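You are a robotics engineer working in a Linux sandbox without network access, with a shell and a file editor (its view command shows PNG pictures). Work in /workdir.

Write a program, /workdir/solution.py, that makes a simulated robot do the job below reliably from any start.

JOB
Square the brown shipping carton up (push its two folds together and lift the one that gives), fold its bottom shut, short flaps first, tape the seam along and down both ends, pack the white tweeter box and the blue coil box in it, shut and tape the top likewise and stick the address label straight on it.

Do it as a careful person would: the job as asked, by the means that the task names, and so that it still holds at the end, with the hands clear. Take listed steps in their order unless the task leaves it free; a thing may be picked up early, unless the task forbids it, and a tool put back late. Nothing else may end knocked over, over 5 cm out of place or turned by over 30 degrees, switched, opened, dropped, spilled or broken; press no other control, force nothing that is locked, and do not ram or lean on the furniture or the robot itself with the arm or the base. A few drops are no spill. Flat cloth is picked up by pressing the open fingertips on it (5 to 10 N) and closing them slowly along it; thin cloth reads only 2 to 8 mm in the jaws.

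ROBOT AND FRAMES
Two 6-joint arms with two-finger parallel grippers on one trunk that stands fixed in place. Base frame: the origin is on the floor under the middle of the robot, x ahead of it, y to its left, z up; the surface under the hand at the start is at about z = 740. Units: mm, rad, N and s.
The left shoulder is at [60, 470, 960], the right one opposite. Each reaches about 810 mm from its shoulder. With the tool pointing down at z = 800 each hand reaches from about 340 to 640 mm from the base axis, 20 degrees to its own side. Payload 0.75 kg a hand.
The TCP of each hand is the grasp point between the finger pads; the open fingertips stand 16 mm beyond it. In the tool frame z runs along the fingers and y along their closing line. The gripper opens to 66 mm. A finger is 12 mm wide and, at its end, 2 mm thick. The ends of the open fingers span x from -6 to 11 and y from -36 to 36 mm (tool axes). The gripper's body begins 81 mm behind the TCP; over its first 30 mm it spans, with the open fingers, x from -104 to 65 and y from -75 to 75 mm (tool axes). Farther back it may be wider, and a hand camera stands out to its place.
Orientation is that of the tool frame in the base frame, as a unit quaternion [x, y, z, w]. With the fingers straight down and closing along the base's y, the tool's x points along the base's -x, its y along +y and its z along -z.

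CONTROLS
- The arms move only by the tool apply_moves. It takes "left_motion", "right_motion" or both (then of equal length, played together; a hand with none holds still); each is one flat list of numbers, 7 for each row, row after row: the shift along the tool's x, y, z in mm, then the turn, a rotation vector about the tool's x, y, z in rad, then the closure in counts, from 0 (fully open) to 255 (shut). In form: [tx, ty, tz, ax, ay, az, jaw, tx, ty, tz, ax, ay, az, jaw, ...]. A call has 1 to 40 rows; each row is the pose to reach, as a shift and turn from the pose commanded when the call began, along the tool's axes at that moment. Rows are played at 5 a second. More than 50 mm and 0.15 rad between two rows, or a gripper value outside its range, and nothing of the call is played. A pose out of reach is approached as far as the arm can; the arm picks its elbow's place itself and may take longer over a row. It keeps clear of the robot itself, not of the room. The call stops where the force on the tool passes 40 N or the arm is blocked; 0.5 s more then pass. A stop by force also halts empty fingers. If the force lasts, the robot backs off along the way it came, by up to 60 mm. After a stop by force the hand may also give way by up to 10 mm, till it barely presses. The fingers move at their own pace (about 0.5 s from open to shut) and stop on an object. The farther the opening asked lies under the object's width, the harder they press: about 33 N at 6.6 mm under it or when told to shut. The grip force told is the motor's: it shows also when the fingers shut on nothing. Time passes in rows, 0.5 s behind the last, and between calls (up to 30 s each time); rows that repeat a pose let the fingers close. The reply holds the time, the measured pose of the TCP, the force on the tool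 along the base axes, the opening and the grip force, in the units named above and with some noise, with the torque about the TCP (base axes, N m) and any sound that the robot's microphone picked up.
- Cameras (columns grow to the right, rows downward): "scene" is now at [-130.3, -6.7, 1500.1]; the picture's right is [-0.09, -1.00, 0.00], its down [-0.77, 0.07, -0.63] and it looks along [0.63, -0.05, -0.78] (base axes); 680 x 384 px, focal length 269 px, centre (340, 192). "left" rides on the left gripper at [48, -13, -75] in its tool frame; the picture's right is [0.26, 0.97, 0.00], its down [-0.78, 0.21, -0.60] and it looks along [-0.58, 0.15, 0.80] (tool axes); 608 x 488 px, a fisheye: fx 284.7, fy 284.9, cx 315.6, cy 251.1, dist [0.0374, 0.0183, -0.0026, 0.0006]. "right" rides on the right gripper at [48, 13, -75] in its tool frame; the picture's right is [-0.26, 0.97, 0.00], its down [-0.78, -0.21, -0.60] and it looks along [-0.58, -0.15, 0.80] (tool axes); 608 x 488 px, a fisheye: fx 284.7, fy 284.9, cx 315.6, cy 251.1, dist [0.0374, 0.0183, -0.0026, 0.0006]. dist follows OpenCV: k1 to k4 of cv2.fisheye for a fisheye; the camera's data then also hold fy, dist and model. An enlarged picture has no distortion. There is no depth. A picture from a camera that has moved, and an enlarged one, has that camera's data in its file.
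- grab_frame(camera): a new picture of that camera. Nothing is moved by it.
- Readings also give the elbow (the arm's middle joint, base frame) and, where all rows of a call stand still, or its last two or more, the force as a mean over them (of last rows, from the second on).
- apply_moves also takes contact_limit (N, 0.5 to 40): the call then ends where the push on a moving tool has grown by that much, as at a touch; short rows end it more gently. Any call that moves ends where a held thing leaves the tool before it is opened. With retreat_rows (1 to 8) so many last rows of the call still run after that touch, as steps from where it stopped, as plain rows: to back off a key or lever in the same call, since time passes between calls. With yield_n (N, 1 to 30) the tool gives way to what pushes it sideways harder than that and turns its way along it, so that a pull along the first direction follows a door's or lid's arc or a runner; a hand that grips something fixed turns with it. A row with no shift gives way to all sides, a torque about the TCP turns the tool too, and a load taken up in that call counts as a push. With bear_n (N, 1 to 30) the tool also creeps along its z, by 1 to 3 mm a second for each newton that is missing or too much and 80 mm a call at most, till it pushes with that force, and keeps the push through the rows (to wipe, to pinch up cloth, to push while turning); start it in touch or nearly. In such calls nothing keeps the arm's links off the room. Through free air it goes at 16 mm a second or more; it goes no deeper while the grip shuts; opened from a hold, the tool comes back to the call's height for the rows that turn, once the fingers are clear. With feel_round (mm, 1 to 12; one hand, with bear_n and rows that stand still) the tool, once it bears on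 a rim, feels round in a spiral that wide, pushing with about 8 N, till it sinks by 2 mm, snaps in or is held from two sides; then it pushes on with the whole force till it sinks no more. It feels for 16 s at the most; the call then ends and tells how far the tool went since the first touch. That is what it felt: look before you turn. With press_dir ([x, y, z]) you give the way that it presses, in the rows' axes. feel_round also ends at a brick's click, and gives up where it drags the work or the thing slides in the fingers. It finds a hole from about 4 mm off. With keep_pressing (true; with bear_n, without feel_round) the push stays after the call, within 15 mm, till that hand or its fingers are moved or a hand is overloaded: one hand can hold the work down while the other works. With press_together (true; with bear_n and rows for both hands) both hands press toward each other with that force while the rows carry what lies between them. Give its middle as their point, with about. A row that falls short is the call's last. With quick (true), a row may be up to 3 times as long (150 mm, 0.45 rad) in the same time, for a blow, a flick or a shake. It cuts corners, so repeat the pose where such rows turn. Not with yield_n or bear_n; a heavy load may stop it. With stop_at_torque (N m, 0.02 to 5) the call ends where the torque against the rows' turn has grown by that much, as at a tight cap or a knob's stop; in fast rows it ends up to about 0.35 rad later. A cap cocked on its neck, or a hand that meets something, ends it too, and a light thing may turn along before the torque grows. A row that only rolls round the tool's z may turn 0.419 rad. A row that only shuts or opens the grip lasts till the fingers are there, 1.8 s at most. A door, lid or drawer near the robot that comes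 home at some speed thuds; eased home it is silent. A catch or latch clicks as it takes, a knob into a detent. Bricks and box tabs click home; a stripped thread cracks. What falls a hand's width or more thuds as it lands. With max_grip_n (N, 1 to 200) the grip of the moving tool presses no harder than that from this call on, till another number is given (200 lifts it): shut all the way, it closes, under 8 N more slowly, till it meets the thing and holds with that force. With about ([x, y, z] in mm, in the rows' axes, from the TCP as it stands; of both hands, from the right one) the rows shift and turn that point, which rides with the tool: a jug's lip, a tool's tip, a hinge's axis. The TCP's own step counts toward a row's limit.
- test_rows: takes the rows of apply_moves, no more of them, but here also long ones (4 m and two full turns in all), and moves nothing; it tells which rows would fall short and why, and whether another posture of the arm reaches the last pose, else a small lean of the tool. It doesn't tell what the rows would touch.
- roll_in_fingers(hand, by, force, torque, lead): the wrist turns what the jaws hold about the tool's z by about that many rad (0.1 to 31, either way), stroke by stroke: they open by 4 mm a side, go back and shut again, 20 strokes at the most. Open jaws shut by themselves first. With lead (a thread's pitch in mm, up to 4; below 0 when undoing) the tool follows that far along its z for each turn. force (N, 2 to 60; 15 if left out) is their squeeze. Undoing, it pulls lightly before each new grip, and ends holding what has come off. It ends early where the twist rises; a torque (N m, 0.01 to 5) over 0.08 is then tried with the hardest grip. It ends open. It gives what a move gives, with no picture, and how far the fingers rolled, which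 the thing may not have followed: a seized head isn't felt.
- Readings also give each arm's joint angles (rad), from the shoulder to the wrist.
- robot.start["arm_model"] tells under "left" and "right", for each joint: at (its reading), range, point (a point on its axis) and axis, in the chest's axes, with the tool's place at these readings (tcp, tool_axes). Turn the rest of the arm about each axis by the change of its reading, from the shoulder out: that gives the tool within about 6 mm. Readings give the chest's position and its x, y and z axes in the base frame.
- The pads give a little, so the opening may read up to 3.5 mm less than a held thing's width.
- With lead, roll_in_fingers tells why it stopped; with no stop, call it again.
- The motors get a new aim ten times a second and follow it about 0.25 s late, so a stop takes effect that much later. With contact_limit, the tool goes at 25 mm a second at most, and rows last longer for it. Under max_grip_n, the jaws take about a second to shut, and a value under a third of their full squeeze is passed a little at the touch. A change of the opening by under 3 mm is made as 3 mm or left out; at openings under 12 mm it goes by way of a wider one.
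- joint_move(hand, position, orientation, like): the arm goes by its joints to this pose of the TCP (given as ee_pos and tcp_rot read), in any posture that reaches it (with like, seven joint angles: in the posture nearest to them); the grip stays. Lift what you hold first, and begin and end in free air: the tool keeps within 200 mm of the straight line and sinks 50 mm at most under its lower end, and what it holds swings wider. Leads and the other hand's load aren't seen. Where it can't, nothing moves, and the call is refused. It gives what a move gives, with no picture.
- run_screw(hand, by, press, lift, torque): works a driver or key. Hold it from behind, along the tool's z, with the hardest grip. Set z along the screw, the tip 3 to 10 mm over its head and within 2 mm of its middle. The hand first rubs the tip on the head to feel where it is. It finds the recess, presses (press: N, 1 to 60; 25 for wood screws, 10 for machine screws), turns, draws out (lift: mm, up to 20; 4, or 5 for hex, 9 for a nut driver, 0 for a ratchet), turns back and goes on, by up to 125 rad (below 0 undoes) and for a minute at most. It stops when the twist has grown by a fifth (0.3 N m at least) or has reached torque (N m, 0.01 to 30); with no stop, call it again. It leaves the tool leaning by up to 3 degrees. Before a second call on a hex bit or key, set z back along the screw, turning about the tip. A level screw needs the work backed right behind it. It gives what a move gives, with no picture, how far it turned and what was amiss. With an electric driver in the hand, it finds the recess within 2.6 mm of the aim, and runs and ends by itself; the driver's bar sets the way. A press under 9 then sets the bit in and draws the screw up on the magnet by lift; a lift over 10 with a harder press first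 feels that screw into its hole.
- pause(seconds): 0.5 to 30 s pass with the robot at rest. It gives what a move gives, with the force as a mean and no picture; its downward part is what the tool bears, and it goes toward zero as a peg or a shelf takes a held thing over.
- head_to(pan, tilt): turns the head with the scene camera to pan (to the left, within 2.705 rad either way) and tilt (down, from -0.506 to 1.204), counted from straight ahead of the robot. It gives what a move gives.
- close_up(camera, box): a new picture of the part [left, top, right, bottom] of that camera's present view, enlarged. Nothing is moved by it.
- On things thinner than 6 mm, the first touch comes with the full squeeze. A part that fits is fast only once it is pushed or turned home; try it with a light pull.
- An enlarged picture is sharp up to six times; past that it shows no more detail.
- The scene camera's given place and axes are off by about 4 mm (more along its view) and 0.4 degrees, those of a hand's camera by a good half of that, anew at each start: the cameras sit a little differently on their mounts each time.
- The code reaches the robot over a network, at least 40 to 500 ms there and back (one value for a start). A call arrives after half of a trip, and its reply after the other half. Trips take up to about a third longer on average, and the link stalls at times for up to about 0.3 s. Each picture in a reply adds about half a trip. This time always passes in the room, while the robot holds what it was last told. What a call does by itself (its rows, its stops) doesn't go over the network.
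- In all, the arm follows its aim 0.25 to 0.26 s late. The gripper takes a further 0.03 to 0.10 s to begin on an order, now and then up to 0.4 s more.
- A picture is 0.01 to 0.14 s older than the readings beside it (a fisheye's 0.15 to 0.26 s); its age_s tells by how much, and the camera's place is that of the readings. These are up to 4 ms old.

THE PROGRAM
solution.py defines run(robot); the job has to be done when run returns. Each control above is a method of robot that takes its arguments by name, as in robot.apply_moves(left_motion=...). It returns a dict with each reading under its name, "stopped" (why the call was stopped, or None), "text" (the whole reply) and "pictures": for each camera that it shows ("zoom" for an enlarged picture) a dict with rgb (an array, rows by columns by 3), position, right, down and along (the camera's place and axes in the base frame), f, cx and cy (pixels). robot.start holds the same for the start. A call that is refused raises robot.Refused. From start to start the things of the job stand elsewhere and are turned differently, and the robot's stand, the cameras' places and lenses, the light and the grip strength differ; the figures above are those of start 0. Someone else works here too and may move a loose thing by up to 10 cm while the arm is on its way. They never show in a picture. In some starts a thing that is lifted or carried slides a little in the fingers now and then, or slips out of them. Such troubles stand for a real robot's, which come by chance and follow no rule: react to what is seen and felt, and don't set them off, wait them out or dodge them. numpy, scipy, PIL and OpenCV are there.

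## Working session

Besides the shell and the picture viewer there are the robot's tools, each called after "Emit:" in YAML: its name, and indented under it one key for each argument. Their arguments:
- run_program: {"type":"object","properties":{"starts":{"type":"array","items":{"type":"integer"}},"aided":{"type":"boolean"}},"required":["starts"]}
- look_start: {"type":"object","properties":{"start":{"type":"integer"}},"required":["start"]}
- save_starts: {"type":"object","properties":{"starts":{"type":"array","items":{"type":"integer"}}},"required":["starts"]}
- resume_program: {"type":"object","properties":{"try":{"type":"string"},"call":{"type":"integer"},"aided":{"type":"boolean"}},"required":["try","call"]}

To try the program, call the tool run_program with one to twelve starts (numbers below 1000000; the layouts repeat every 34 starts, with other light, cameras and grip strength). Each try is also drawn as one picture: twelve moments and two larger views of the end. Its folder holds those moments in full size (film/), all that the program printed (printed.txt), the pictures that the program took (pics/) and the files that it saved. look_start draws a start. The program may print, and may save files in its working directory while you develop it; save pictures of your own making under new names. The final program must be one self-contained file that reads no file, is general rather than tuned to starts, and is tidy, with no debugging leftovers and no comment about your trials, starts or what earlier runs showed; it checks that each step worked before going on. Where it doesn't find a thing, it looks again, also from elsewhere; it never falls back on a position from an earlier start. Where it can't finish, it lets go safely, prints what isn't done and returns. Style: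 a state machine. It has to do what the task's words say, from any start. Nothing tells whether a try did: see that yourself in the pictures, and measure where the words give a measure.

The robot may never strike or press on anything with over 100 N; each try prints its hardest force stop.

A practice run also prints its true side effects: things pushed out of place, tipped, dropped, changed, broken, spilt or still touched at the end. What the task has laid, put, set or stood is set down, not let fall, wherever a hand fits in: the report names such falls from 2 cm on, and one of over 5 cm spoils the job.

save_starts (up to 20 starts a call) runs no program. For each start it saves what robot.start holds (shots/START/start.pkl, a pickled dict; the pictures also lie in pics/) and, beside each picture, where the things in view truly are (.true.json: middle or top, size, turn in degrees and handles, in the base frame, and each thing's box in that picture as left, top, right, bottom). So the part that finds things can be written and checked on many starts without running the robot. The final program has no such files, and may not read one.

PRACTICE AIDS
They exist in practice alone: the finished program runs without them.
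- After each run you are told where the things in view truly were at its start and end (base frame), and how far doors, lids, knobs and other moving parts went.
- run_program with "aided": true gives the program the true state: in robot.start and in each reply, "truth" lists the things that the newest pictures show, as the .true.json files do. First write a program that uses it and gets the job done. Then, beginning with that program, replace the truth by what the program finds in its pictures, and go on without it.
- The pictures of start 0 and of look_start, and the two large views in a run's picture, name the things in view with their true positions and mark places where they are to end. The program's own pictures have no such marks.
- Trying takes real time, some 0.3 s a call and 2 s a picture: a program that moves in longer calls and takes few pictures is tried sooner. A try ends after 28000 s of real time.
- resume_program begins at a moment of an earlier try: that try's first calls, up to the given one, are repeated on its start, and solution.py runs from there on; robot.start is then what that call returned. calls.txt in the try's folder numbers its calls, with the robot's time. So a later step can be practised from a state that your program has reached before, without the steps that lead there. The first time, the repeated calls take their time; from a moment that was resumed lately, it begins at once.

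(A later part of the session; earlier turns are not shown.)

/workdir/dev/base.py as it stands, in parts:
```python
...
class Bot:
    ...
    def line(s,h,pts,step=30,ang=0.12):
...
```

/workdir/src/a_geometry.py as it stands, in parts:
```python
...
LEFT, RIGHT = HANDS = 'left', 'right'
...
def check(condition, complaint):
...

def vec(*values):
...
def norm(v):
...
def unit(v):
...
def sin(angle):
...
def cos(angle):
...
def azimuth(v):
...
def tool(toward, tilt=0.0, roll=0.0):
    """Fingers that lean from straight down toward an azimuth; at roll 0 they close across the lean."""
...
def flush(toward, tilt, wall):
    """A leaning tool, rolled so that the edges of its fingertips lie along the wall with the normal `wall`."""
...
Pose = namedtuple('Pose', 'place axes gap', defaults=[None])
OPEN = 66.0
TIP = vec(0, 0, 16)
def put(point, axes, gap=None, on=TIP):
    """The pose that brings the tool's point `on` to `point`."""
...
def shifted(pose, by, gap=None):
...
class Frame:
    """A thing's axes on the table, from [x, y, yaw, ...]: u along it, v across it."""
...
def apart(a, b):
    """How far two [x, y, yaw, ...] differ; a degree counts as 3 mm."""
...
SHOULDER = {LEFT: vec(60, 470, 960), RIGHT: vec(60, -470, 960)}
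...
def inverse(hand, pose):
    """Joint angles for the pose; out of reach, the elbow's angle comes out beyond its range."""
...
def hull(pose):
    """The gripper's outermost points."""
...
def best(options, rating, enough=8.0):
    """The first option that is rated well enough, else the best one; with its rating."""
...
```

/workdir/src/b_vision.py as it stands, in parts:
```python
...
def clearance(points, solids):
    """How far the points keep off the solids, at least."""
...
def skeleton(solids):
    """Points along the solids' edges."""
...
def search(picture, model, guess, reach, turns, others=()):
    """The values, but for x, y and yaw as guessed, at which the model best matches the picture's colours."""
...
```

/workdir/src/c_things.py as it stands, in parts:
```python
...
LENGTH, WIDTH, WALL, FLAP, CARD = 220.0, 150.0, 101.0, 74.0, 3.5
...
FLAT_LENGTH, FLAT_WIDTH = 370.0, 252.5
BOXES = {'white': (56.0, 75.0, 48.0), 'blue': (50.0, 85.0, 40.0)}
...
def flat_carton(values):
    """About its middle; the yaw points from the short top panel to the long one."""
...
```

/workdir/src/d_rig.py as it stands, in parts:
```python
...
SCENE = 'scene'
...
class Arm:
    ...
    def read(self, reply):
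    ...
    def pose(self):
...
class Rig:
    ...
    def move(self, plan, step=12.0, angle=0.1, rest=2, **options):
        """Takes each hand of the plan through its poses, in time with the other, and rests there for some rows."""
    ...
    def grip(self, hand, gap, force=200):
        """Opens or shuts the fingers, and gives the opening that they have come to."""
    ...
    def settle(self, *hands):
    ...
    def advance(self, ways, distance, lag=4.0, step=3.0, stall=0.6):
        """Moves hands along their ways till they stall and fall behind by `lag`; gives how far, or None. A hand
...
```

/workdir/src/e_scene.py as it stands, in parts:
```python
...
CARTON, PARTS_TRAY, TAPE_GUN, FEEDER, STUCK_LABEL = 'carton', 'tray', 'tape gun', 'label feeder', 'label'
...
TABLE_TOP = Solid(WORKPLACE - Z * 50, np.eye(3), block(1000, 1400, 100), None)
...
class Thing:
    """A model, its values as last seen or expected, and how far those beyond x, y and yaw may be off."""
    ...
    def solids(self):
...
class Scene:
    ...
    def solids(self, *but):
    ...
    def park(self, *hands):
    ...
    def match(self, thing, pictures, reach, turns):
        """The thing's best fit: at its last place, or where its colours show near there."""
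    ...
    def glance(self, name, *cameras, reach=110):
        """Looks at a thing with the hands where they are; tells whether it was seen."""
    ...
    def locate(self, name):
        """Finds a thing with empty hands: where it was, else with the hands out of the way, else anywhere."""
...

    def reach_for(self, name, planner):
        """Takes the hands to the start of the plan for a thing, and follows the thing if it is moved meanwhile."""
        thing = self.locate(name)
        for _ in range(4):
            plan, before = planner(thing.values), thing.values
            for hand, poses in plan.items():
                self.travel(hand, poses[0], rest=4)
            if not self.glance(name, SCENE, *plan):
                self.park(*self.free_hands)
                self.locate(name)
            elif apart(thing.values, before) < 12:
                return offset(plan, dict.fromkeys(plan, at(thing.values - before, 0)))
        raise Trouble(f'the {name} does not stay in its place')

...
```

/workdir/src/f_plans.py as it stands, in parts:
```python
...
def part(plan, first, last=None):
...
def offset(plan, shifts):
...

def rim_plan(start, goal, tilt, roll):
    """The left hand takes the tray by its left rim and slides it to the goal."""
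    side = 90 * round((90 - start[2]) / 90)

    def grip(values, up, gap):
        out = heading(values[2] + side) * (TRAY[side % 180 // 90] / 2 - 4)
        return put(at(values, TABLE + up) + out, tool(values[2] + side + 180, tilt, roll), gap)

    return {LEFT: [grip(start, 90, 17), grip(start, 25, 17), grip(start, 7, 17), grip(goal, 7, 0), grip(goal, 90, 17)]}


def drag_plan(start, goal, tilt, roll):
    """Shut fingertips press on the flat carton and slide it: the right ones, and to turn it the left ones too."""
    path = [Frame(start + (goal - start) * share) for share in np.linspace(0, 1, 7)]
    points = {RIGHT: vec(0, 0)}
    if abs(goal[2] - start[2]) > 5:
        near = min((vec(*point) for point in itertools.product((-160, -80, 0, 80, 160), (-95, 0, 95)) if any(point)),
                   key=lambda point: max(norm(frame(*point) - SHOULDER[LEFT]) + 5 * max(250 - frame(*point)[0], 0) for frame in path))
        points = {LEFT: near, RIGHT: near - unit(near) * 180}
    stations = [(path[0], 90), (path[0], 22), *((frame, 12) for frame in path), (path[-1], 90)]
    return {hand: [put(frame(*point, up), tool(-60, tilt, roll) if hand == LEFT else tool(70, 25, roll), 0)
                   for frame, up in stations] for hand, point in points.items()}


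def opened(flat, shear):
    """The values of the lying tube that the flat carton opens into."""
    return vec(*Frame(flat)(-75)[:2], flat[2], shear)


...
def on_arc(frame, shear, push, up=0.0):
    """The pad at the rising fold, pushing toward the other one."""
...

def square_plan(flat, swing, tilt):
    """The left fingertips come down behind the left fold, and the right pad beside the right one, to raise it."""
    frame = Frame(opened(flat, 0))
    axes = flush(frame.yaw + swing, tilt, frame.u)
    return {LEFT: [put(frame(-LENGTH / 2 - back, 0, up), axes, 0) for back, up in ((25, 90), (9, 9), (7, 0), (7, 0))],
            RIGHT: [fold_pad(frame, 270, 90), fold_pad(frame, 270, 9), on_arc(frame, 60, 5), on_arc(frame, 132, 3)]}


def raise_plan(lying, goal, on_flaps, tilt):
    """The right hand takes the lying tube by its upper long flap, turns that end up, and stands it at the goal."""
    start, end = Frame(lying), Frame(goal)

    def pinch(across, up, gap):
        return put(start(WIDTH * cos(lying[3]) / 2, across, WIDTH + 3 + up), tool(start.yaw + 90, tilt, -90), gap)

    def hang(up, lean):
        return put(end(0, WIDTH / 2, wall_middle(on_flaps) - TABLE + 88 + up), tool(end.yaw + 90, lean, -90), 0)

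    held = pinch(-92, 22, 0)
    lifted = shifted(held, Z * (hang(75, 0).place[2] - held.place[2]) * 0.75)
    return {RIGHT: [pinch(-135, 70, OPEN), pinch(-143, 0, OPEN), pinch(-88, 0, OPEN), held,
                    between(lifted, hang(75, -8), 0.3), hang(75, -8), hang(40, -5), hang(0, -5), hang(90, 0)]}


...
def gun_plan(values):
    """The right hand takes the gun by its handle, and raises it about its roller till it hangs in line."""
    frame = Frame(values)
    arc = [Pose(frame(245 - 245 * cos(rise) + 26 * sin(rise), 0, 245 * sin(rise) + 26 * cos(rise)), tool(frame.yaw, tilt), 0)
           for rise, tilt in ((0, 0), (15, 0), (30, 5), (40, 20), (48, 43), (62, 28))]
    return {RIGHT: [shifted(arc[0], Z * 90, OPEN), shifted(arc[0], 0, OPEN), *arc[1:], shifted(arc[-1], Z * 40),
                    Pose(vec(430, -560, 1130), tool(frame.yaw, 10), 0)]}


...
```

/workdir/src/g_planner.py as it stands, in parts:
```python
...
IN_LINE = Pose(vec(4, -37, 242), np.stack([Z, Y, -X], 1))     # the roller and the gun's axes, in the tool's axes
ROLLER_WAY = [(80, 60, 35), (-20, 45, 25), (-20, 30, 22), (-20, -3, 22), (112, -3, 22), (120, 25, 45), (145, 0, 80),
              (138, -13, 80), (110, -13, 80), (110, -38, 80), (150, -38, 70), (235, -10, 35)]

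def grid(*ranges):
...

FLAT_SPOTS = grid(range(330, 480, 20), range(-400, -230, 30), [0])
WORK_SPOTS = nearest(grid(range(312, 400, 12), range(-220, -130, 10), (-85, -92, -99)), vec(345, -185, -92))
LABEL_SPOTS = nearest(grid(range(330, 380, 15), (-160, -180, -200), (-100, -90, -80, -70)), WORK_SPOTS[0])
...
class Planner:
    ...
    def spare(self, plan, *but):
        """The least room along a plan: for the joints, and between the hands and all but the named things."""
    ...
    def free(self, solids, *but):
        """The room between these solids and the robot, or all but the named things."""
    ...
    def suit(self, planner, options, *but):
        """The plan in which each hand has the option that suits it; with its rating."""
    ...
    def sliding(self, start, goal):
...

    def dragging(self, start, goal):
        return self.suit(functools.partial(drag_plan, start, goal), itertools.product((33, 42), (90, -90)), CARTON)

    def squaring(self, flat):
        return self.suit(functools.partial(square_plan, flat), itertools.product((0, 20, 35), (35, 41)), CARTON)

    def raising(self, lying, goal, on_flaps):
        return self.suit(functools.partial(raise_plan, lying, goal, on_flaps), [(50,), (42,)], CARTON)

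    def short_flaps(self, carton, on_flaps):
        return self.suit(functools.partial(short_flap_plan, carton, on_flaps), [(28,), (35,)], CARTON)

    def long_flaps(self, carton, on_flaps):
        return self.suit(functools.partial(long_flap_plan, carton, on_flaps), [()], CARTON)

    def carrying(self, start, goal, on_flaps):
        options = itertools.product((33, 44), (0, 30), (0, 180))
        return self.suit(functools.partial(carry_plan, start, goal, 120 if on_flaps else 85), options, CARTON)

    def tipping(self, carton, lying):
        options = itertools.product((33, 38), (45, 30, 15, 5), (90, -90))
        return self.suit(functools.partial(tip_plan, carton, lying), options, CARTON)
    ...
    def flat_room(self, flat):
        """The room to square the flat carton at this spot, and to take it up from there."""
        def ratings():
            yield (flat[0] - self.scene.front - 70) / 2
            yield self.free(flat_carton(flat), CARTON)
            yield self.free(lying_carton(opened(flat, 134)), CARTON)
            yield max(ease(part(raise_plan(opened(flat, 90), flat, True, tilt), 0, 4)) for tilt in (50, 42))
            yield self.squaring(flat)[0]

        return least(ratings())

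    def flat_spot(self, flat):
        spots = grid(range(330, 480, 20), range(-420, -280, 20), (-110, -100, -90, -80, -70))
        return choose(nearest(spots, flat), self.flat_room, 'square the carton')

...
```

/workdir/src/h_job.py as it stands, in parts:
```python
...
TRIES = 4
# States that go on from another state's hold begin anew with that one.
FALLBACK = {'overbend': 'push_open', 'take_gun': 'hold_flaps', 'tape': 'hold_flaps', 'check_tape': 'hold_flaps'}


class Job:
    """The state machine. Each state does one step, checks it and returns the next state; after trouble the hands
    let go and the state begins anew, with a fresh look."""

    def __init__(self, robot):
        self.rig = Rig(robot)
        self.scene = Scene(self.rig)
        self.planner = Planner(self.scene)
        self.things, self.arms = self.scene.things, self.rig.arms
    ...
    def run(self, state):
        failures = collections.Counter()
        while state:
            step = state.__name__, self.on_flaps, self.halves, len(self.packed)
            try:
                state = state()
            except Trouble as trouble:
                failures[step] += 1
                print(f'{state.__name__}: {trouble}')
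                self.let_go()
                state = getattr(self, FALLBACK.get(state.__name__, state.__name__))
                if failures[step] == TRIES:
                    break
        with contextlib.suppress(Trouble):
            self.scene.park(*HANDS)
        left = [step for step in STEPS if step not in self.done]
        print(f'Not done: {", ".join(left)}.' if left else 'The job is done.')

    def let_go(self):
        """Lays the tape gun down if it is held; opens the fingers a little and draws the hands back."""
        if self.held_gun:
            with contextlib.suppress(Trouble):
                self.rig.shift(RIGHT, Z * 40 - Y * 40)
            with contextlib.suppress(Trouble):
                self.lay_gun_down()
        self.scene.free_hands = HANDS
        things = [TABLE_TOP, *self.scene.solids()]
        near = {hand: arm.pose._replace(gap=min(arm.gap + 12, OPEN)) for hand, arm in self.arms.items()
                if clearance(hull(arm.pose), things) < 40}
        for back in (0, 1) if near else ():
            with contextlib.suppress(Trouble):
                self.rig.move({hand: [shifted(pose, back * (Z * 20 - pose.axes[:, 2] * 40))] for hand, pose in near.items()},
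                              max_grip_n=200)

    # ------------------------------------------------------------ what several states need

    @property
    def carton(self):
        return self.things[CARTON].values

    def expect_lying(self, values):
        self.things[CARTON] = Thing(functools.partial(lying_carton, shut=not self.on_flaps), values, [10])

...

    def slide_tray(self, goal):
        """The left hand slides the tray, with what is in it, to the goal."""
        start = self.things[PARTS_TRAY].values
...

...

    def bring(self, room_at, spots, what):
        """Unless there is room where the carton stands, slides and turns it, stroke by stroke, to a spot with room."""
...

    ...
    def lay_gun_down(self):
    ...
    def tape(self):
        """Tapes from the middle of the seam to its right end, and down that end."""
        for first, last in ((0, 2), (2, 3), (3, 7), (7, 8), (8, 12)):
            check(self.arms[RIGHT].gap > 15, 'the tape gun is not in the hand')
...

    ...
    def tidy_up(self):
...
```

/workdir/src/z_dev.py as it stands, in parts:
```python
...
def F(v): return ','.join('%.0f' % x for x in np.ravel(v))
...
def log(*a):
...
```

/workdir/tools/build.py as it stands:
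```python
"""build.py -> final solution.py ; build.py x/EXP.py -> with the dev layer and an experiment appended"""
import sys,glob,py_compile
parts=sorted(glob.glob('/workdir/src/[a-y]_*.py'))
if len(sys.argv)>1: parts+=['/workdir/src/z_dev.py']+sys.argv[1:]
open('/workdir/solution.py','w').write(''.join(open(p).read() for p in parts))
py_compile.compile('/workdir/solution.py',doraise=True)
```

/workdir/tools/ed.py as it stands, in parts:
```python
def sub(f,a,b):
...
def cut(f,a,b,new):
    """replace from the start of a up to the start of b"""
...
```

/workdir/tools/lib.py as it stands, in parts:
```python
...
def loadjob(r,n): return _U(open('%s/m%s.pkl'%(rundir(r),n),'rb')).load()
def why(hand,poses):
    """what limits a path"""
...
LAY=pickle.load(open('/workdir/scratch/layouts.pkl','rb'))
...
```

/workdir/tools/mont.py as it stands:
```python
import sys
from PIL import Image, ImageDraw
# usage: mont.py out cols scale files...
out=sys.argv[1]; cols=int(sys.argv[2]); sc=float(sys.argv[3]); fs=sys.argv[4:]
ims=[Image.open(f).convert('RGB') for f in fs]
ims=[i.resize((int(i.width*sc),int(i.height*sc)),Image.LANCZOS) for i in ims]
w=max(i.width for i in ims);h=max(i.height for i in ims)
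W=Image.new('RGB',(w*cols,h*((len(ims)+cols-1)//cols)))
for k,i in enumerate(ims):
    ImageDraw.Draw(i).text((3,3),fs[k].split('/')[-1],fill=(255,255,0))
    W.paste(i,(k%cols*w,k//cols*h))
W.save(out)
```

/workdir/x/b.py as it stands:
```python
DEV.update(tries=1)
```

View /workdir/scratch/m.png

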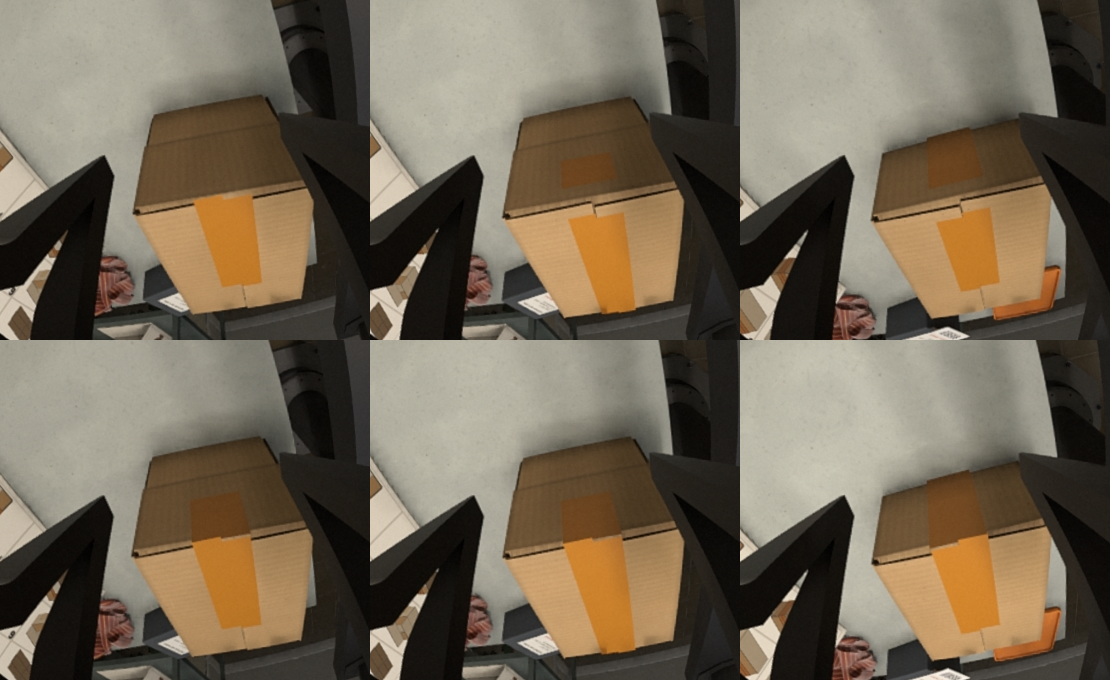

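```bash
cd /workdir; python3 - <<'E'
import re,glob,numpy as np
for d in sorted(glob.glob('runs/102_start*'))+sorted(glob.glob('runs/101_start*')):
    L=open(d+'/log.txt').read().split('\n'); P=open(d+'/printed.txt').read()
    last=None;adv=None;guns=[]
    for i,l in enumerate(L):
        if l.startswith('STATE tape'): guns=[]; before=last; a=adv
        m=re.match(r'  see \d+ carton (\S+).* C (\S+) y(\S+)',l) or re.match(r'  see \d+ carton (\S+)',l)
        if m: last=np.array([float(x) for x in m.group(1).split(',')[:3]])
        m=re.match(r'  adv \d+ (\S+) l (\S+) lag (\S+)',l)
        if m: adv=m.group(3)
        m=re.match(r'  gun \d+ \S+ in (\S+) at (\S+).* lean (\d+)(.*err (\S+))?',l)
        if m: guns.append((m.group(1),m.group(2),m.group(5)))
        if l.startswith('STATE check_tape'):
            n=l.split()[2]
            m=[re.match(r'  see \d+ carton (\S+)',x) for x in L[i+1:i+4]]; m=[x for x in m if x]
            if not m: continue
            after=np.array([float(x) for x in m[0].group(1).split(',')[:3]])
            bad=bool(re.search(r'check_tape2? %s \| check_tape: '%n,P))
            r=np.array([float(x) for x in guns[-1][1].split(',')]); u=np.array([np.cos(np.radians(before[2])),np.sin(np.radians(before[2]))])
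            print(d[5:],l.split()[1][-1],n,'BAD' if bad else 'ok ','moved',after-before,'hold lag',a,'in',guns[-1][0],'along %.0f z %.0f'%((r[:2]-before[:2])@u,r[2]),'err',guns[-1][2])
E
```

```text
102_start13 e 251 ok  moved [-1.  1. -1.] hold lag -1,-6,22 in 23,-36,244 along 140 z 907 err 2,2,2
102_start13 e 359 ok  moved [2. 0. 0.] hold lag 2,-2,14 in 25,-39,245 along 138 z 906 err 1,2,2
102_start13 2 581 BAD moved [ 0. -2.  0.] hold lag -5,-8,26 in 50,-36,243 along 139 z 834 err 1,2,1
102_start13 2 630 BAD moved [0. 0. 0.] hold lag 1,-2,10 in 35,-39,246 along 139 z 834 err 1,2,1
102_start13 2 679 ok  moved [ 0. -1.  0.] hold lag 1,-2,11 in 26,-37,247 along 139 z 837 err 1,2,1
102_start13 2 788 ok  moved [1. 0. 0.] hold lag 2,-2,11 in 32,-37,248 along 138 z 836 err 0,2,1
102_start19 e 391 ok  moved [-4.  4. -2.] hold lag 6,-6,34 in 21,-37,246 along 139 z 910 err 3,-1,2
102_start19 e 496 ok  moved [-1.  1.  0.] hold lag 2,-4,12 in 18,-37,244 along 140 z 908 err 3,-1,2
102_start19 2 736 ok  moved [0. 2. 0.] hold lag -4,-10,29 in 27,-35,244 along 138 z 835 err 0,0,3
102_start19 2 845 ok  moved [0. 1. 1.] hold lag 3,-2,13 in 28,-35,248 along 139 z 835 err 0,0,3
102_start28 e 249 BAD moved [-3.  1. -2.] hold lag 0,-5,13 in 21,-34,249 along 137 z 909 err -1,4,2
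102_start28 e 295 ok  moved [-1.  0.  1.] hold lag 1,-4,1 in 6,-37,249 along 140 z 906 err 0,4,2
102_start28 e 405 BAD moved [0. 1. 1.] hold lag 3,-3,7 in 21,-36,249 along 138 z 910 err -1,4,2
102_start28 e 454 ok  moved [0. 0. 0.] hold lag 1,-4,10 in 23,-39,247 along 140 z 908 err -0,5,2
102_start28 2 705 BAD moved [ 1.  0. -1.] hold lag -6,-7,20 in 30,-35,248 along 139 z 833 err -1,4,2
102_start28 2 754 ok  moved [0. 0. 0.] hold lag 1,-4,10 in 28,-35,247 along 140 z 833 err -0,4,2
102_start28 2 883 ok  moved [ 0. -1.  0.] hold lag 4,-2,11 in 24,-36,247 along 139 z 833 err -1,4,1
102_start8 e 263 ok  moved [-4.  2.  0.] hold lag -1,-7,22 in 26,-34,242 along 140 z 907 err -0,4,2
102_start8 e 370 ok  moved [0. 1. 0.] hold lag 1,-3,12 in 36,-35,241 along 138 z 908 err -1,3,2
102_start8 2 547 BAD moved [ 1. -1.  0.] hold lag -3,-8,27 in 33,-36,242 along 139 z 836 err -0,3,2
102_start8 2 597 ok  moved [ 0. -1.  0.] hold lag -1,-5,14 in 23,-36,244 along 140 z 835 err 1,3,2
102_start8 2 706 ok  moved [ 0. -1.  1.] hold lag 1,-3,12 in 24,-34,244 along 139 z 835 err 0,3,2
101_start0 e 305 ok  moved [ 5.  4. -2.] hold lag -3,-8,22 in 23,-33,251 along 137 z 907 err -3,-0,1
101_start0 e 398 ok  moved [0. 0. 0.] hold lag 4,-1,15 in 25,-33,247 along 140 z 909 err -3,0,1
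101_start22 e 238 ok  moved [1. 1. 0.] hold lag -0,-4,21 in 11,-36,249 along 138 z 909 err 4,2,1
101_start22 e 348 ok  moved [1. 0. 1.] hold lag 1,-3,14 in -13,-40,246 along 141 z 904 err 7,1,-0
101_start22 2 539 ok  moved [ 0.  1. -1.] hold lag -4,-8,25 in 18,-35,248 along 138 z 836 err 4,3,1
101_start22 2 649 ok  moved [ 0. -1.  0.] hold lag 3,-2,11 in -2,-37,249 along 138 z 834 err 4,2,1
101_start9 e 236 ok  moved [-2.  3. -2.] hold lag -3,-8,23 in -10,-32,253 along 138 z 908 err 6,-4,-0
101_start9 e 344 ok  moved [1. 1. 1.] hold lag 1,-3,14 in -6,-31,251 along 138 z 910 err 6,-4,-0
```

```bash
cd /workdir; for s in 25 1 8; do echo "== $s"; grep -B4 -A4 -m2 'left the tool' runs/102_start$s/log.txt | cut -c1-120 | sed 's/ C .*//' | head -11; done; echo == 19; sed -n '/STATE take_gun 293/,/STATE hold_flaps 318/p' runs/102_start19/log.txt | cut -c1-130 | head -12;  sed -n '/STATE pack2 544/,/STATE pack2 574/p' runs/102_start19/log.txt | cut -c1-110 | sed 's/ C .*//' | tail -16
```

```text
== 25
  m 67 l 306,-16,764 lag -1,-0,-1 g18 F-10,16,4
  m 68 l 307,-16,766 lag -1,-1,1 g18 F4,-6,-7
  m 69 l 308,-15,748 lag 0,0,1 g18 F-1,2,5
  m 70 l 308,-14,747 lag -0,1,0 g5 F-3,5,5
  ! 71 stopped in row 8 (left hand): the held thing left the tool; the commanded pose is now the measured one
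  m 71 l 305,38,750 lag 0,0,0 g0 F-2,-0,-1
  m 72 l 306,38,748 lag 1,0,-2 g12 F-4,8,4
  m 73 l 304,50,798 lag -2,1,-11 g12 F8,-13,-7
STATE make_room 73 t=180
--
  m 81 l 303,17,760 lag -3,2,-5 g17 F3,-7,-8
== 1
  m 68 l 302,46,763 lag -2,0,-2 g17 F3,-3,4
  m 69 l 303,44,765 lag -1,-2,0 g17 F-7,14,3
  m 70 l 303,44,751 lag -1,-1,4 g17 F-3,4,5
  m 71 l 303,43,750 lag -1,-3,3 g4 F-3,4,4
  ! 72 stopped in row 5 (left hand): the held thing left the tool; the commanded pose is now the measured one
  m 72 l 302,80,749 lag 0,0,0 g0 F-1,2,-1
  m 73 l 301,79,747 lag -1,-0,-3 g12 F-7,11,4
  m 74 l 296,90,799 lag -3,-0,-9 g12 F6,-11,-8
STATE make_room 74 t=187
== 8
  m 66 l 359,63,768 lag -0,-1,3 g17 F3,-3,5
  m 67 l 358,63,765 lag -1,-1,0 g17 F-12,13,3
  m 68 l 359,62,748 lag -0,-2,1 g17 F-3,4,5
  m 69 l 359,62,747 lag 0,-2,0 g5 F-4,4,4
  ! 70 stopped in row 9 (left hand): the held thing left the tool; the commanded pose is now the measured one
  m 70 l 358,125,748 lag 0,0,0 g0 F-3,3,-0
  m 71 l 358,126,744 lag -0,1,-4 g12 F-12,11,4
  m 72 l 359,136,796 lag -1,0,-10 g12 F10,-9,-8
STATE make_room 72 t=186
--
  m 199 l 365,-7,953 lag -1,-1,-2 g66 F12,-15,-0 r 355,-320,961 lag -0,-0,-2 g66 F9,3,-4
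== 19
STATE take_gun 293 t=625
  see 294 tape g 389,-729,5 0.87/53 
  m 295 r 396,-723,833 lag 6,6,-7 g66 F-7,5,2
  see 297 tape g 389,-730,5 0.76/91 
  see 298 carton 327,-181,-102,88,90,90,90,96 0.75/108 bb=90 bt=3 bw=92 fb=90 ft=-4 lb=90 lw=88 rb=90 rw=88 C 249,-162,862 y-101 t
  m 299 r 393,-725,747 lag 4,4,-3 g66 F2,-4,4
  m 300 r 393,-726,747 lag 3,4,-3 g22 F1,0,6
  m 302 r 436,-566,1105 lag 3,-6,-9 g22 F1,-2,-13
STATE tape 302 t=651
  gun 304 0.46/37 in 22,-43,241 at 454,-601,889 lean 5 side 4 err -4,2,5
  m 306 r 320,-227,1179 lag 3,-1,-5 g22 F-9,-7,-16
  gun 308 0.69/55 in 16,-40,239 at 337,-160,968 lean 26 side -0 err 2,0,5
  m 558 l 351,106,830 lag 0,-0,0 g17 F2,0,-8
  m 559 l 237,228,1023 lag -2,-2,-1 g17 F9,-10,2
  see 560 tray 357,18,-269 0.73/54 
  see 561 white 356,62,-90 0.95/40 
  see 562 blue 360,-26,-87 1.00/41 
  see 563 white 356,62,-90 0.95/40 
  m 565 r 362,64,851 lag 6,2,3 g66 F-4,-12,2
  see 567 white 356,62,-91 0.99/83 
  m 568 r 358,67,851 lag 2,4,3 g66 F9,22,-3
  m 569 r 354,60,850 lag -2,-2,2 g66 F-2,-7,-7
  m 570 r 353,65,850 lag -3,2,2 g66 F-8,-21,-1
  m 571 r 357,69,795 lag 1,6,22 g66 F0,13,19
  m 572 r 366,64,794 lag 10,1,21 g14 F-4,-9,15
  m 573 r 366,67,796 lag -0,3,2 g26 F1,3,-5
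  m 574 r 353,65,850 lag 1,1,-2 g26 F-1,-3,-8
STATE pack2 574 t=1238
```

```bash
cd /workdir/tools; sed -n 1,200p lib.py | grep -n "def \|^[A-Z]" | head -20; python3 build.py >/dev/null 2>&1; cd /workdir; python3 tools/build.py x/b.py; cd tools; cat > ../scratch/t30.py <<'E'
import sys; sys.path.insert(0,'/workdir/tools')
from lib import *
for run,n in (('102_start12',255),('102_start25',105)):
    job=loadjob(run,n); P=job.planner; c=job.carton
    print(run,{k:F(t.values) for k,t in job.things.items()},job.scene.front,job.scene.left,job.scene.back)
    try: goal=P.flat_spot(c)
    except Trouble as e: print(e); continue
    print('goal',goal,P.flat_room(goal),'free now',P.free(flat_carton(c),CARTON))
    for sh in (1,.75,.5,.25): print(sh,{k:round(clearance(skeleton(flat_carton(c+(goal-c)*sh)),t.solids)) for k,t in job.things.items() if k!=CARTON})
    print(P.dragging(c,goal)[0])
E
python3 ../scratch/t30.py
```

```text
5:def loadpic(f):
9:def draw(pic,solids,col=(0,255,0),im=None):
13:def wire(pic,solids,col=(0,255,0),im=None):
21:def mont(ims,cols,scale=1,out='/workdir/scratch/m.png'):
25:def truth_of(s):
30:def hits(pic,solids,others=(),reach=4,k=2,crop=True,pad=25):
39:def truevals(T):
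49:def models(): return {CARTON:flat_carton,PARTS_TRAY:tray,'white':functools.partial(box,'white'),'blue':functools.partial(box,'blue'),TAPE_GUN:lying_gun,FEEDER:feeder}
50:def fitin(im,W,H):
54:    def persistent_load(s,k): return None if k=='ROBOT' else globals()[k]
55:def rundir(r): return sorted(_g.glob('/workdir/runs/%s*'%r))[-1]
56:def loadfit(r,n):
60:def loadjob(r,n): return _U(open('%s/m%s.pkl'%(rundir(r),n),'rb')).load()
61:def why(hand,poses):
70:LAY=pickle.load(open('/workdir/scratch/layouts.pkl','rb'))
71:def scene_of(n,away=True):Traceback (most recent call last):
  File "/workdir/tools/../scratch/t30.py", line 5, in <module>
    print(run,{k:F(t.values) for k,t in job.things.items()},job.scene.front,job.scene.left,job.scene.back)
                 ^
NameError: name 'F' is not defined
```

```bash
cd /workdir/tools; head -4 lib.py; sed -n 61,90p lib.py; echo "def F(v): return ','.join('%.0f' % x for x in np.ravel(v))" >> lib.py; python3 ../scratch/t30.py
```

```text
"""dev helper: from lib import * gives the program's names plus drawing aids"""
import glob as _g,pickle,json,time,sys,os
for _f in sorted(_g.glob('/workdir/src/[a-y]_*.py')): exec(compile(open(_f).read(),_f,'exec'),globals())
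np.set_printoptions(precision=1,suppress=True,linewidth=200)
def why(hand,poses):
    """what limits a path"""
    worst=(1e9,)
    for i,(a,b) in enumerate(zip(poses,poses[1:])):
        for p in filled([a,b]):
            q,w,pts=inverse(hand,p),wrist(hand,p),hull(p)
            c={**{'q%dlo'%(k+1):np.degrees(q-LOWEST)[k] for k in range(6)},**{'q%dhi'%(k+1):np.degrees(HIGHEST-q)[k] for k in range(6)},'rad':(np.hypot(w[0],w[1])-175)/3,'plat':(np.maximum(pts[:,0]-PLATFORM[0],pts[:,2]-PLATFORM[2]).min()-5)/3}
            k=min(c,key=c.get);worst=min(worst,(c[k],k,i))
    return '%3.0f %s@%d'%worst
LAY=pickle.load(open('/workdir/scratch/layouts.pkl','rb'))
def scene_of(n,away=True):
    V,edges=LAY[n];sc=Scene(None);sc.things.update({k:Thing(m,V[k]) for k,m in models().items()});sc.front,sc.left,sc.back=edges;pl=Planner(sc)
    if away:
        t=sc.things[PARTS_TRAY].values.copy();d=pl.tray_away(t)-t
        for k in (PARTS_TRAY,*BOXES): sc.things[k].values=sc.things[k].values+d
    return sc,pl
102_start12 {'blue': '330,145,92', 'white': '330,50,87', 'tray': '330,99,-90', 'carton': '339,-255,-35', 'tape gun': '294,-727,19', 'label feeder': '467,44,7'} 205.0 195.0 590.0
goal [ 330. -320.  -90.] 8.124200450714277 free now 12.5
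1 {'blue': 252, 'white': 152, 'tray': 140, 'tape gun': 102, 'label feeder': 107}
0.75 {'blue': 218, 'white': 113, 'tray': 100, 'tape gun': 125, 'label feeder': 72}
0.5 {'blue': 187, 'white': 86, 'tray': 70, 'tape gun': 126, 'label feeder': 67}
0.25 {'blue': 169, 'white': 72, 'tray': 54, 'tape gun': 119, 'label feeder': 81}
-8.900466175806875
102_start25 {'blue': '308,48,92', 'white': '308,-42,88', 'tray': '303,64,-92', 'carton': '416,-428,-90', 'tape gun': '335,-728,5', 'label feeder': '497,-25,-0'} 205.0 150.0 590.0
goal [ 350. -340. -100.] 2.6797084370129305 free now 12.248600493906125
1 {'blue': 158, 'white': 68, 'tray': 107, 'tape gun': 95, 'label feeder': 80}
0.75 {'blue': 185, 'white': 94, 'tray': 133, 'tape gun': 76, 'label feeder': 96}
0.5 {'blue': 211, 'white': 120, 'tray': 159, 'tape gun': 61, 'label feeder': 114}
0.25 {'blue': 238, 'white': 147, 'tray': 186, 'tape gun': 44, 'label feeder': 135}
-96.33534180805079
```

```bash
cd /workdir/tools; cat > ../scratch/t31.py <<'E'
import sys; sys.path.insert(0,'/workdir/tools')
from lib import *
for n in range(34):
    V,e=LAY[n]; g=V[TAPE_GUN]; p=gun_plan(g)[RIGHT]
    print(n,F(g),'r=%.0f'%norm((g-SHOULDER[RIGHT])[:2]),'elb',F([np.degrees(inverse(RIGHT,x)[2]) for x in p]),why(RIGHT,p),'front',F(e[0]))
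E
python3 ../scratch/t31.py | sort -t= -k2 -n | awk 'NR<4 || NR>22'
```

```text
28 321,-614,-11 r=298 elb 129,132,127,121,124,133,109,103,79   9 q5lo@5 front 205
13 313,-652,2 r=312 elb 126,129,125,119,121,129,107,102,78  22 plat@0 front 205
32 315,-661,-2 r=319 elb 125,128,123,117,120,128,105,100,78  22 q5lo@5 front 205
2 421,-625,-11 r=393 elb 107,110,105,98,102,114,84,79,79   9 q5lo@5 front 315
26 389,-705,-1 r=404 elb 105,107,103,97,100,110,83,78,78  24 q5lo@5 front 205
30 386,-709,3 r=404 elb 105,108,103,97,100,109,84,79,78  27 q5lo@4 front 205
7 382,-716,17 r=406 elb 104,107,103,98,100,107,87,81,77  30 q5hi@7 front 205
23 394,-705,10 r=408 elb 104,106,102,96,99,108,84,78,78  30 q5hi@7 front 205
19 388,-730,5 r=419 elb 101,104,99,93,96,105,80,75,78  31 q5hi@7 front 255
31 384,-749,15 r=428 elb 99,101,98,92,94,102,80,75,77  30 q5hi@7 front 270
6 394,-742,23 r=430 elb 98,101,97,92,93,100,81,76,77  29 q5hi@7 front 275
24 444,-676,-13 r=436 elb 96,99,94,87,91,103,70,64,79  13 q5lo@5 front 315
14 384,-772,10 r=443 elb 94,97,93,87,90,98,75,69,78  30 q5hi@7 front 225
5 489,-668,-2 r=472 elb 86,89,83,75,80,93,57,49,78  14 q3lo@6 front 315
11 454,-750,25 r=483 elb 82,85,81,76,78,85,62,55,77  20 q3lo@6 front 265
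```

```bash
cd /workdir; ls runs/102_start5/film; ls runs/102_start5/pics | grep -E "^3[0-9][0-9].*png" | tr '\n' ' '; python3 tools/mont.py scratch/m.png 2 0.9 runs/102_start5/film/00_*.png runs/102_start5/film/0[89]_*.png runs/102_start5/film/10_*.png
```

```text
00_0s.png
01_18s.png
02_32s.png
03_81s.png
04_130s.png
05_191s.png
06_310s.png
07_457s.png
08_617s.png
09_722s.png
10_825s.png
11_915s.png
301_zoom.png 302_zoom.png 306_zoom.png 307_left.png 308_right.png 316_zoom.png 320_zoom.png 321_left.png 322_right.png 334_zoom.png 345_zoom.png 347_zoom.png 348_right.png 349_zoom.png 358_zoom.png 359_zoom.png 362_zoom.png 363_left.png 364_right.png 367_zoom.png 371_zoom.png 372_left.png 373_right.png 376_zoom.png 381_zoom.png 382_left.png 383_right.png 386_zoom.png 387_scene.png 388_zoom.png 389_zoom.png 391_left.png 393_zoom.png 394_zoom.png 396_right.png 398_zoom.png 399_zoom.png 
```

View /workdir/scratch/m.png

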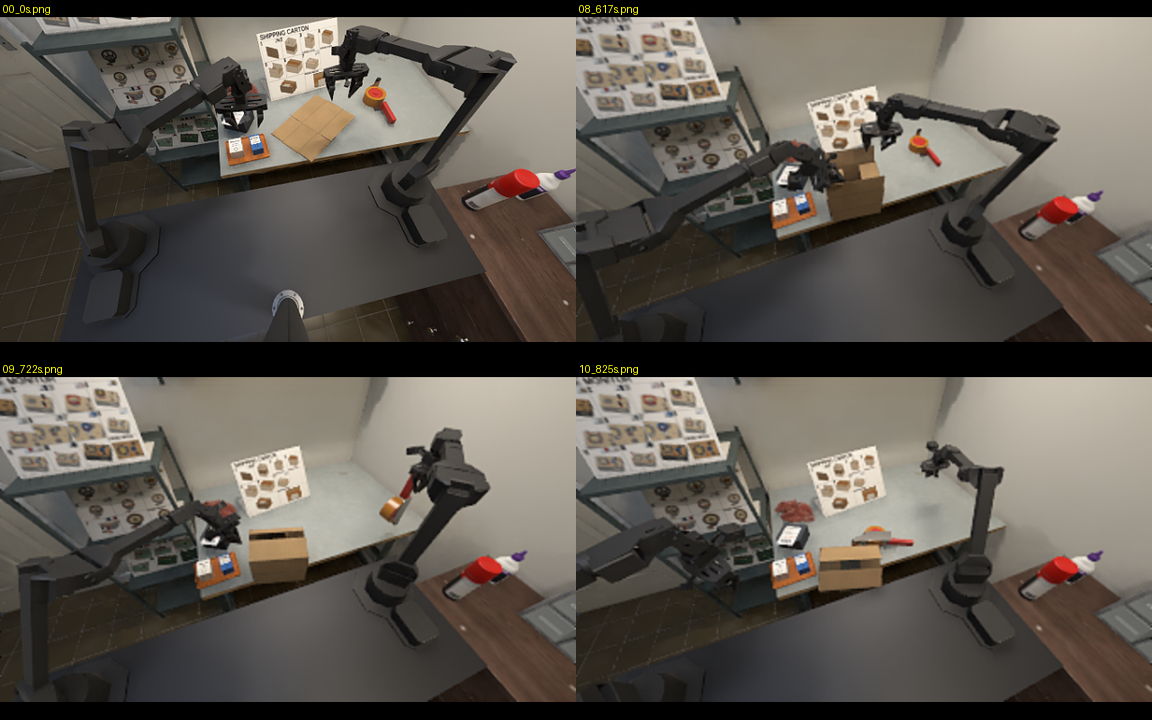

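```bash
cd /workdir/tools; cat ed.py | head -20; python3 - <<'E'
from ed import *
cut(P,'def drag_plan','def opened','''def drag_plan(hand, start, goal, point, tilt, roll):
    """Shut fingertips press on a point of the flat carton and slide it; they go on a little for what they trail."""
    path = [Frame(start + (goal - start) * share)(*point) for share in np.linspace(0, 1, 7)]
    path.append(path[-1] + (path[-1] - path[-2]) * 9 / max(norm(path[-1] - path[-2]), 2))
    stations = [(path[0], 90), (path[0], 22), *((place, 12) for place in path), (path[-1], 90)]
    return {hand: [put(place + Z * up, tool(-60 if hand == LEFT else 80, tilt, roll), 0) for place, up in stations]}


''')
cut(P,'def square_plan','def raise_plan','''def square_plan(lying, swing, tilt):
    """The left fingertips come down behind the left fold, and the right pad beside the right one, to raise it."""
    frame, shear = Frame(lying), lying[3]
    axes, slide = flush(frame.yaw + swing, tilt, frame.u), np.clip(frame.yaw + 63, -20, 20) / 2
    return {LEFT: [put(frame(-LENGTH / 2 - back, slide, up), axes, 0) for back, up in ((25, 90), (9, 9), (7, 0), (7, 0))],
            RIGHT: [on_arc(frame, shear, -8, 87), on_arc(frame, shear, -8, 6), on_arc(frame, 60, 5), on_arc(frame, 132, 3)]}


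''')
sub(P,'''    """The right hand takes the gun by its handle, and raises it about its roller till it hangs in line."""
    frame = Frame(values)
    arc = [Pose(frame(245 - 245 * cos(rise) + 26 * sin(rise), 0, 245 * sin(rise) + 26 * cos(rise)), tool(frame.yaw, tilt), 0)
''','''    """The right hand takes the gun by its handle and raises it, drawing its roller along the table, till it hangs in line."""
    frame, draw = Frame(values), np.clip(norm((values - SHOULDER[RIGHT])[:2]) - 290, 30, 120)
    arc = [Pose(frame(245 - 245 * cos(rise) + (26 - draw) * sin(rise), 0, 245 * sin(rise) + 26 * cos(rise)), tool(frame.yaw, tilt), 0)
''')
sub(G,'''ROLLER_WAY = [(80, 60, 35), (-20, 45, 25), (-20, 30, 22), (-20, -3, 22), (112, -3, 22), (120, 25, 45), (145, 0, 80),
              (138, -13, 80), (110, -13, 80), (110, -38, 80), (150, -38, 70), (235, -10, 35)]''',
'''ROLLER_WAY = [(80, 60, 35), (-20, 45, 25), (-20, 30, 22), (-20, -3, 22), (124, -3, 22), (132, 25, 45), (145, 0, 80),
              (138, -13, 80), (105, -13, 80), (105, -32, 80), (105, 25, 80), (150, 35, 70), (235, 10, 35)]''')
sub(J,'(8, 12)):','(8, None)):')
sub(G,'''FLAT_SPOTS = grid(range(330, 480, 20), range(-400, -230, 30), [0])
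''','''PRESS_POINTS = grid((-155, -80, 0, 80, 155), (-95, 0, 95))
FLAT_SPOTS = grid(range(350, 480, 20), range(-400, -230, 30), [0])
''')
cut(G,'    def dragging','    def raising','''    def dragging(self, start, goal):
        """The right hand slides the flat carton; to turn it, both hands press on it as far apart as they can."""
        def pressing(hand, points):
            plans = (drag_plan(hand, start, goal, point, *option) for point in points for option in itertools.product((35, 43), (90, -90)))
            return best(plans, lambda plan: self.spare(plan, CARTON), 5)

        if abs(goal[2] - start[2]) < 5:
            return pressing(RIGHT, [vec(0, 0)])
        frames = [Frame(start + (goal - start) * share) for share in (0, 0.33, 0.66, 1)]
        points = [point for point in PRESS_POINTS if min(frame(*point)[0] for frame in frames) > max(self.scene.front + 15, 245)]
        near = min(points, key=lambda point: max(norm(frame(*point) - SHOULDER[LEFT]) for frame in frames), default=vec(0, 0))
        left = pressing(LEFT, [near])
        if left[0] < 0:
            return left
        right = pressing(RIGHT, sorted((point for point in points if 170 < norm(point - near) < 320), key=lambda point: -norm(point - near)))
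        return min(left[0], right[0]), {**left[1], **(right[1] or {})}

    def squaring(self, lying):
        return self.suit(functools.partial(square_plan, lying), itertools.product((0, 20, 35), (41, 35)), CARTON)

''')
sub(G,'''        """The room to square the flat carton at this spot, and to take it up from there."""
        def ratings():
''','''        """The room to square the flat carton at this spot, and to take it up from there. The left arm is a firm stop
        only along its reach."""
        def ratings():
            yield 28 - abs(flat[2] - azimuth(Frame(flat)(-FLAT_LENGTH / 2) - SHOULDER[LEFT]))
''')
sub(G,'yield self.squaring(flat)[0]','yield self.squaring(opened(flat, 0))[0]')
sub(G,'range(-420, -280, 20), (-110, -100, -90, -80, -70))','range(-420, -260, 20), (-88, -80, -72, -64, flat[2]))')

# ---- job
cut(J,'FALLBACK = ','class Job','''FALLBACK = {**dict.fromkeys(('push_open', 'take_fold', 'raise_fold', 'overbend', 'stand_up', 'lay_over'), 'find_carton'),
            **dict.fromkeys(('take_gun', 'tape', 'check_tape'), 'hold_flaps'), 'fold_long': 'fold_short'}


''')
sub(J,"# States that go on from another state's hold begin anew with that one.","# After trouble a state begins anew, or these earlier ones do.")
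sub(J,'''        with contextlib.suppress(Trouble):
            self.scene.park(*HANDS)
        left''','''        with contextlib.suppress(Trouble):
            if TIDY not in self.done and self.tray_home is not None:
                self.tidy_up()
        with contextlib.suppress(Trouble):
            self.scene.park(*HANDS)
        left''')
cut(J,'    def let_go','    # ------------------------------------------------------------ what several','''    def let_go(self):
        """Lays the tape gun down if it is held; opens the fingers a little and draws the hands back."""
        for _ in range(3):
            if self.held_gun and self.arms[RIGHT].gap > 8:
                with contextlib.suppress(Trouble):
                    self.rig.move({RIGHT: [drawn_back(self.arms[RIGHT].pose)]})
                    self.lay_gun_down()
        if self.held_gun:
            self.things[TAPE_GUN], self.held_gun = Thing(lying_gun, self.gun_home), None
        self.scene.free_hands = HANDS
        things = [TABLE_TOP, *self.scene.solids()]
        near = {hand: arm.pose._replace(gap=min(arm.gap + 12, OPEN)) for hand, arm in self.arms.items()
                if clearance(hull(arm.pose), things) < 40}
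        for poses in (near, {hand: drawn_back(pose) for hand, pose in near.items()}) if near else ():
            with contextlib.suppress(Trouble):
                self.rig.move({hand: [pose] for hand, pose in poses.items()}, max_grip_n=200)

''')
sub(P,'def rim_plan','''def drawn_back(pose):
    return shifted(pose, Z * 20 - pose.axes[:, 2] * 40)


def rim_plan''')
sub(P,'grip(start, 25, 17), grip(start, 7, 17), grip(goal, 7, 0)','grip(start, 25, 17), grip(start, 12, 17), grip(goal, 12, 0)')
cut(J,'    def expect_lying','    def reach_for','''    def lying(self, values):
        return Thing(functools.partial(lying_carton, shut=BOTTOM in self.done), values, [10])

    def standing(self, values, flaps, on_flaps):
        return Thing(functools.partial(standing_carton, on_flaps=on_flaps), [*values[:3], 90, *[flaps] * 4], [3] + [8] * 4)

''')
cut(J,'    def slide_tray','    def bring(','''    def locate_tray(self):
        """Finds the tray, and the boxes that it has taken along."""
        before = self.things[PARTS_TRAY].values
        values = self.scene.locate(PARTS_TRAY).values
        for name in set(BOXES) & set(self.things) if apart(values, before) > 12 else ():
            self.things[name].values = self.things[name].values + values - before
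            self.scene.glance(name, SCENE, reach=30)
        return values

    def slide_tray(self, goal):
        """The left hand slides the tray, with what is in it, to the goal."""
        if norm((goal - self.things[PARTS_TRAY].values)[:2]) < 12:
            return
        before = self.things[PARTS_TRAY].values
        plan = self.reach_for(PARTS_TRAY, lambda values: self.planner.sliding(values, vec(*goal[:2], values[2])))
        self.things[PARTS_TRAY].values = before
        self.rig.move(part(plan, 1, 2))
        self.rig.settle(LEFT)
        self.rig.move(part(plan, 2, 3), step=6)
        plan = offset(plan, {LEFT: -Z * (self.rig.advance({LEFT: -Z}, 14, lag=1.5, step=2) or 14)})
        check(2 < self.rig.grip(LEFT, 0, 12) < 9, "the tray's rim was missed")
        self.rig.move(part(plan, 3, 4), step=8)
        self.rig.grip(LEFT, 17)
        self.rig.move(part(plan, 4))
        self.scene.park(LEFT)
        check(norm((self.locate_tray() - goal)[:2]) < 15, 'the tray did not come along')

    def squeeze(self, plan):
        """The left hand comes to its wall, and the right one presses the carton against it; gives the rest of the plan."""
        self.rig.move(part(plan, 1, 2))
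        self.rig.settle(*HANDS)
        self.rig.move({LEFT: plan[LEFT][2:3]}, step=4)
        gone = self.rig.advance({RIGHT: unit(plan[RIGHT][2].place - plan[RIGHT][1].place)}, 44, lag=7, step=3, still=[LEFT])
        check(gone, 'the fingertips do not meet the carton')
        tips = {hand: np.array([pose.place + pose.axes @ TIP for pose in poses]) for hand, poses in plan.items()}
        ways = [unit(right - left) * (gone - 14) for left, right in zip(tips[LEFT], tips[RIGHT])]
        return {LEFT: plan[LEFT][3:], RIGHT: [shifted(pose, -way) for pose, way in zip(plan[RIGHT], ways)][3:]}

''')
E
grep -n "def advance" -A18 ../src/d_rig.py | head -3
```

```text
def sub(f,a,b):
    f='/workdir/src/'+f;s=open(f).read();assert s.count(a)==1,(f,a,s.count(a));open(f,'w').write(s.replace(a,b))
def cut(f,a,b,new):
    """replace from the start of a up to the start of b"""
    f='/workdir/src/'+f;s=open(f).read();assert s.count(a)==1,(f,a,s.count(a));i=s.index(a);j=s.index(b,i+1) if b else len(s);open(f,'w').write(s[:i]+new+s[j:])
A,B,C,D,E,P,G,J='a_geometry.py b_vision.py c_things.py d_rig.py e_scene.py f_plans.py g_planner.py h_job.py'.split()
160:    def advance(self, ways, distance, lag=4.0, step=3.0, stall=0.6):
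161-        """Moves hands along their ways till they stall and fall behind by `lag`; gives how far, or None. A hand
162-        stalls when it misses that share of a step."""
```

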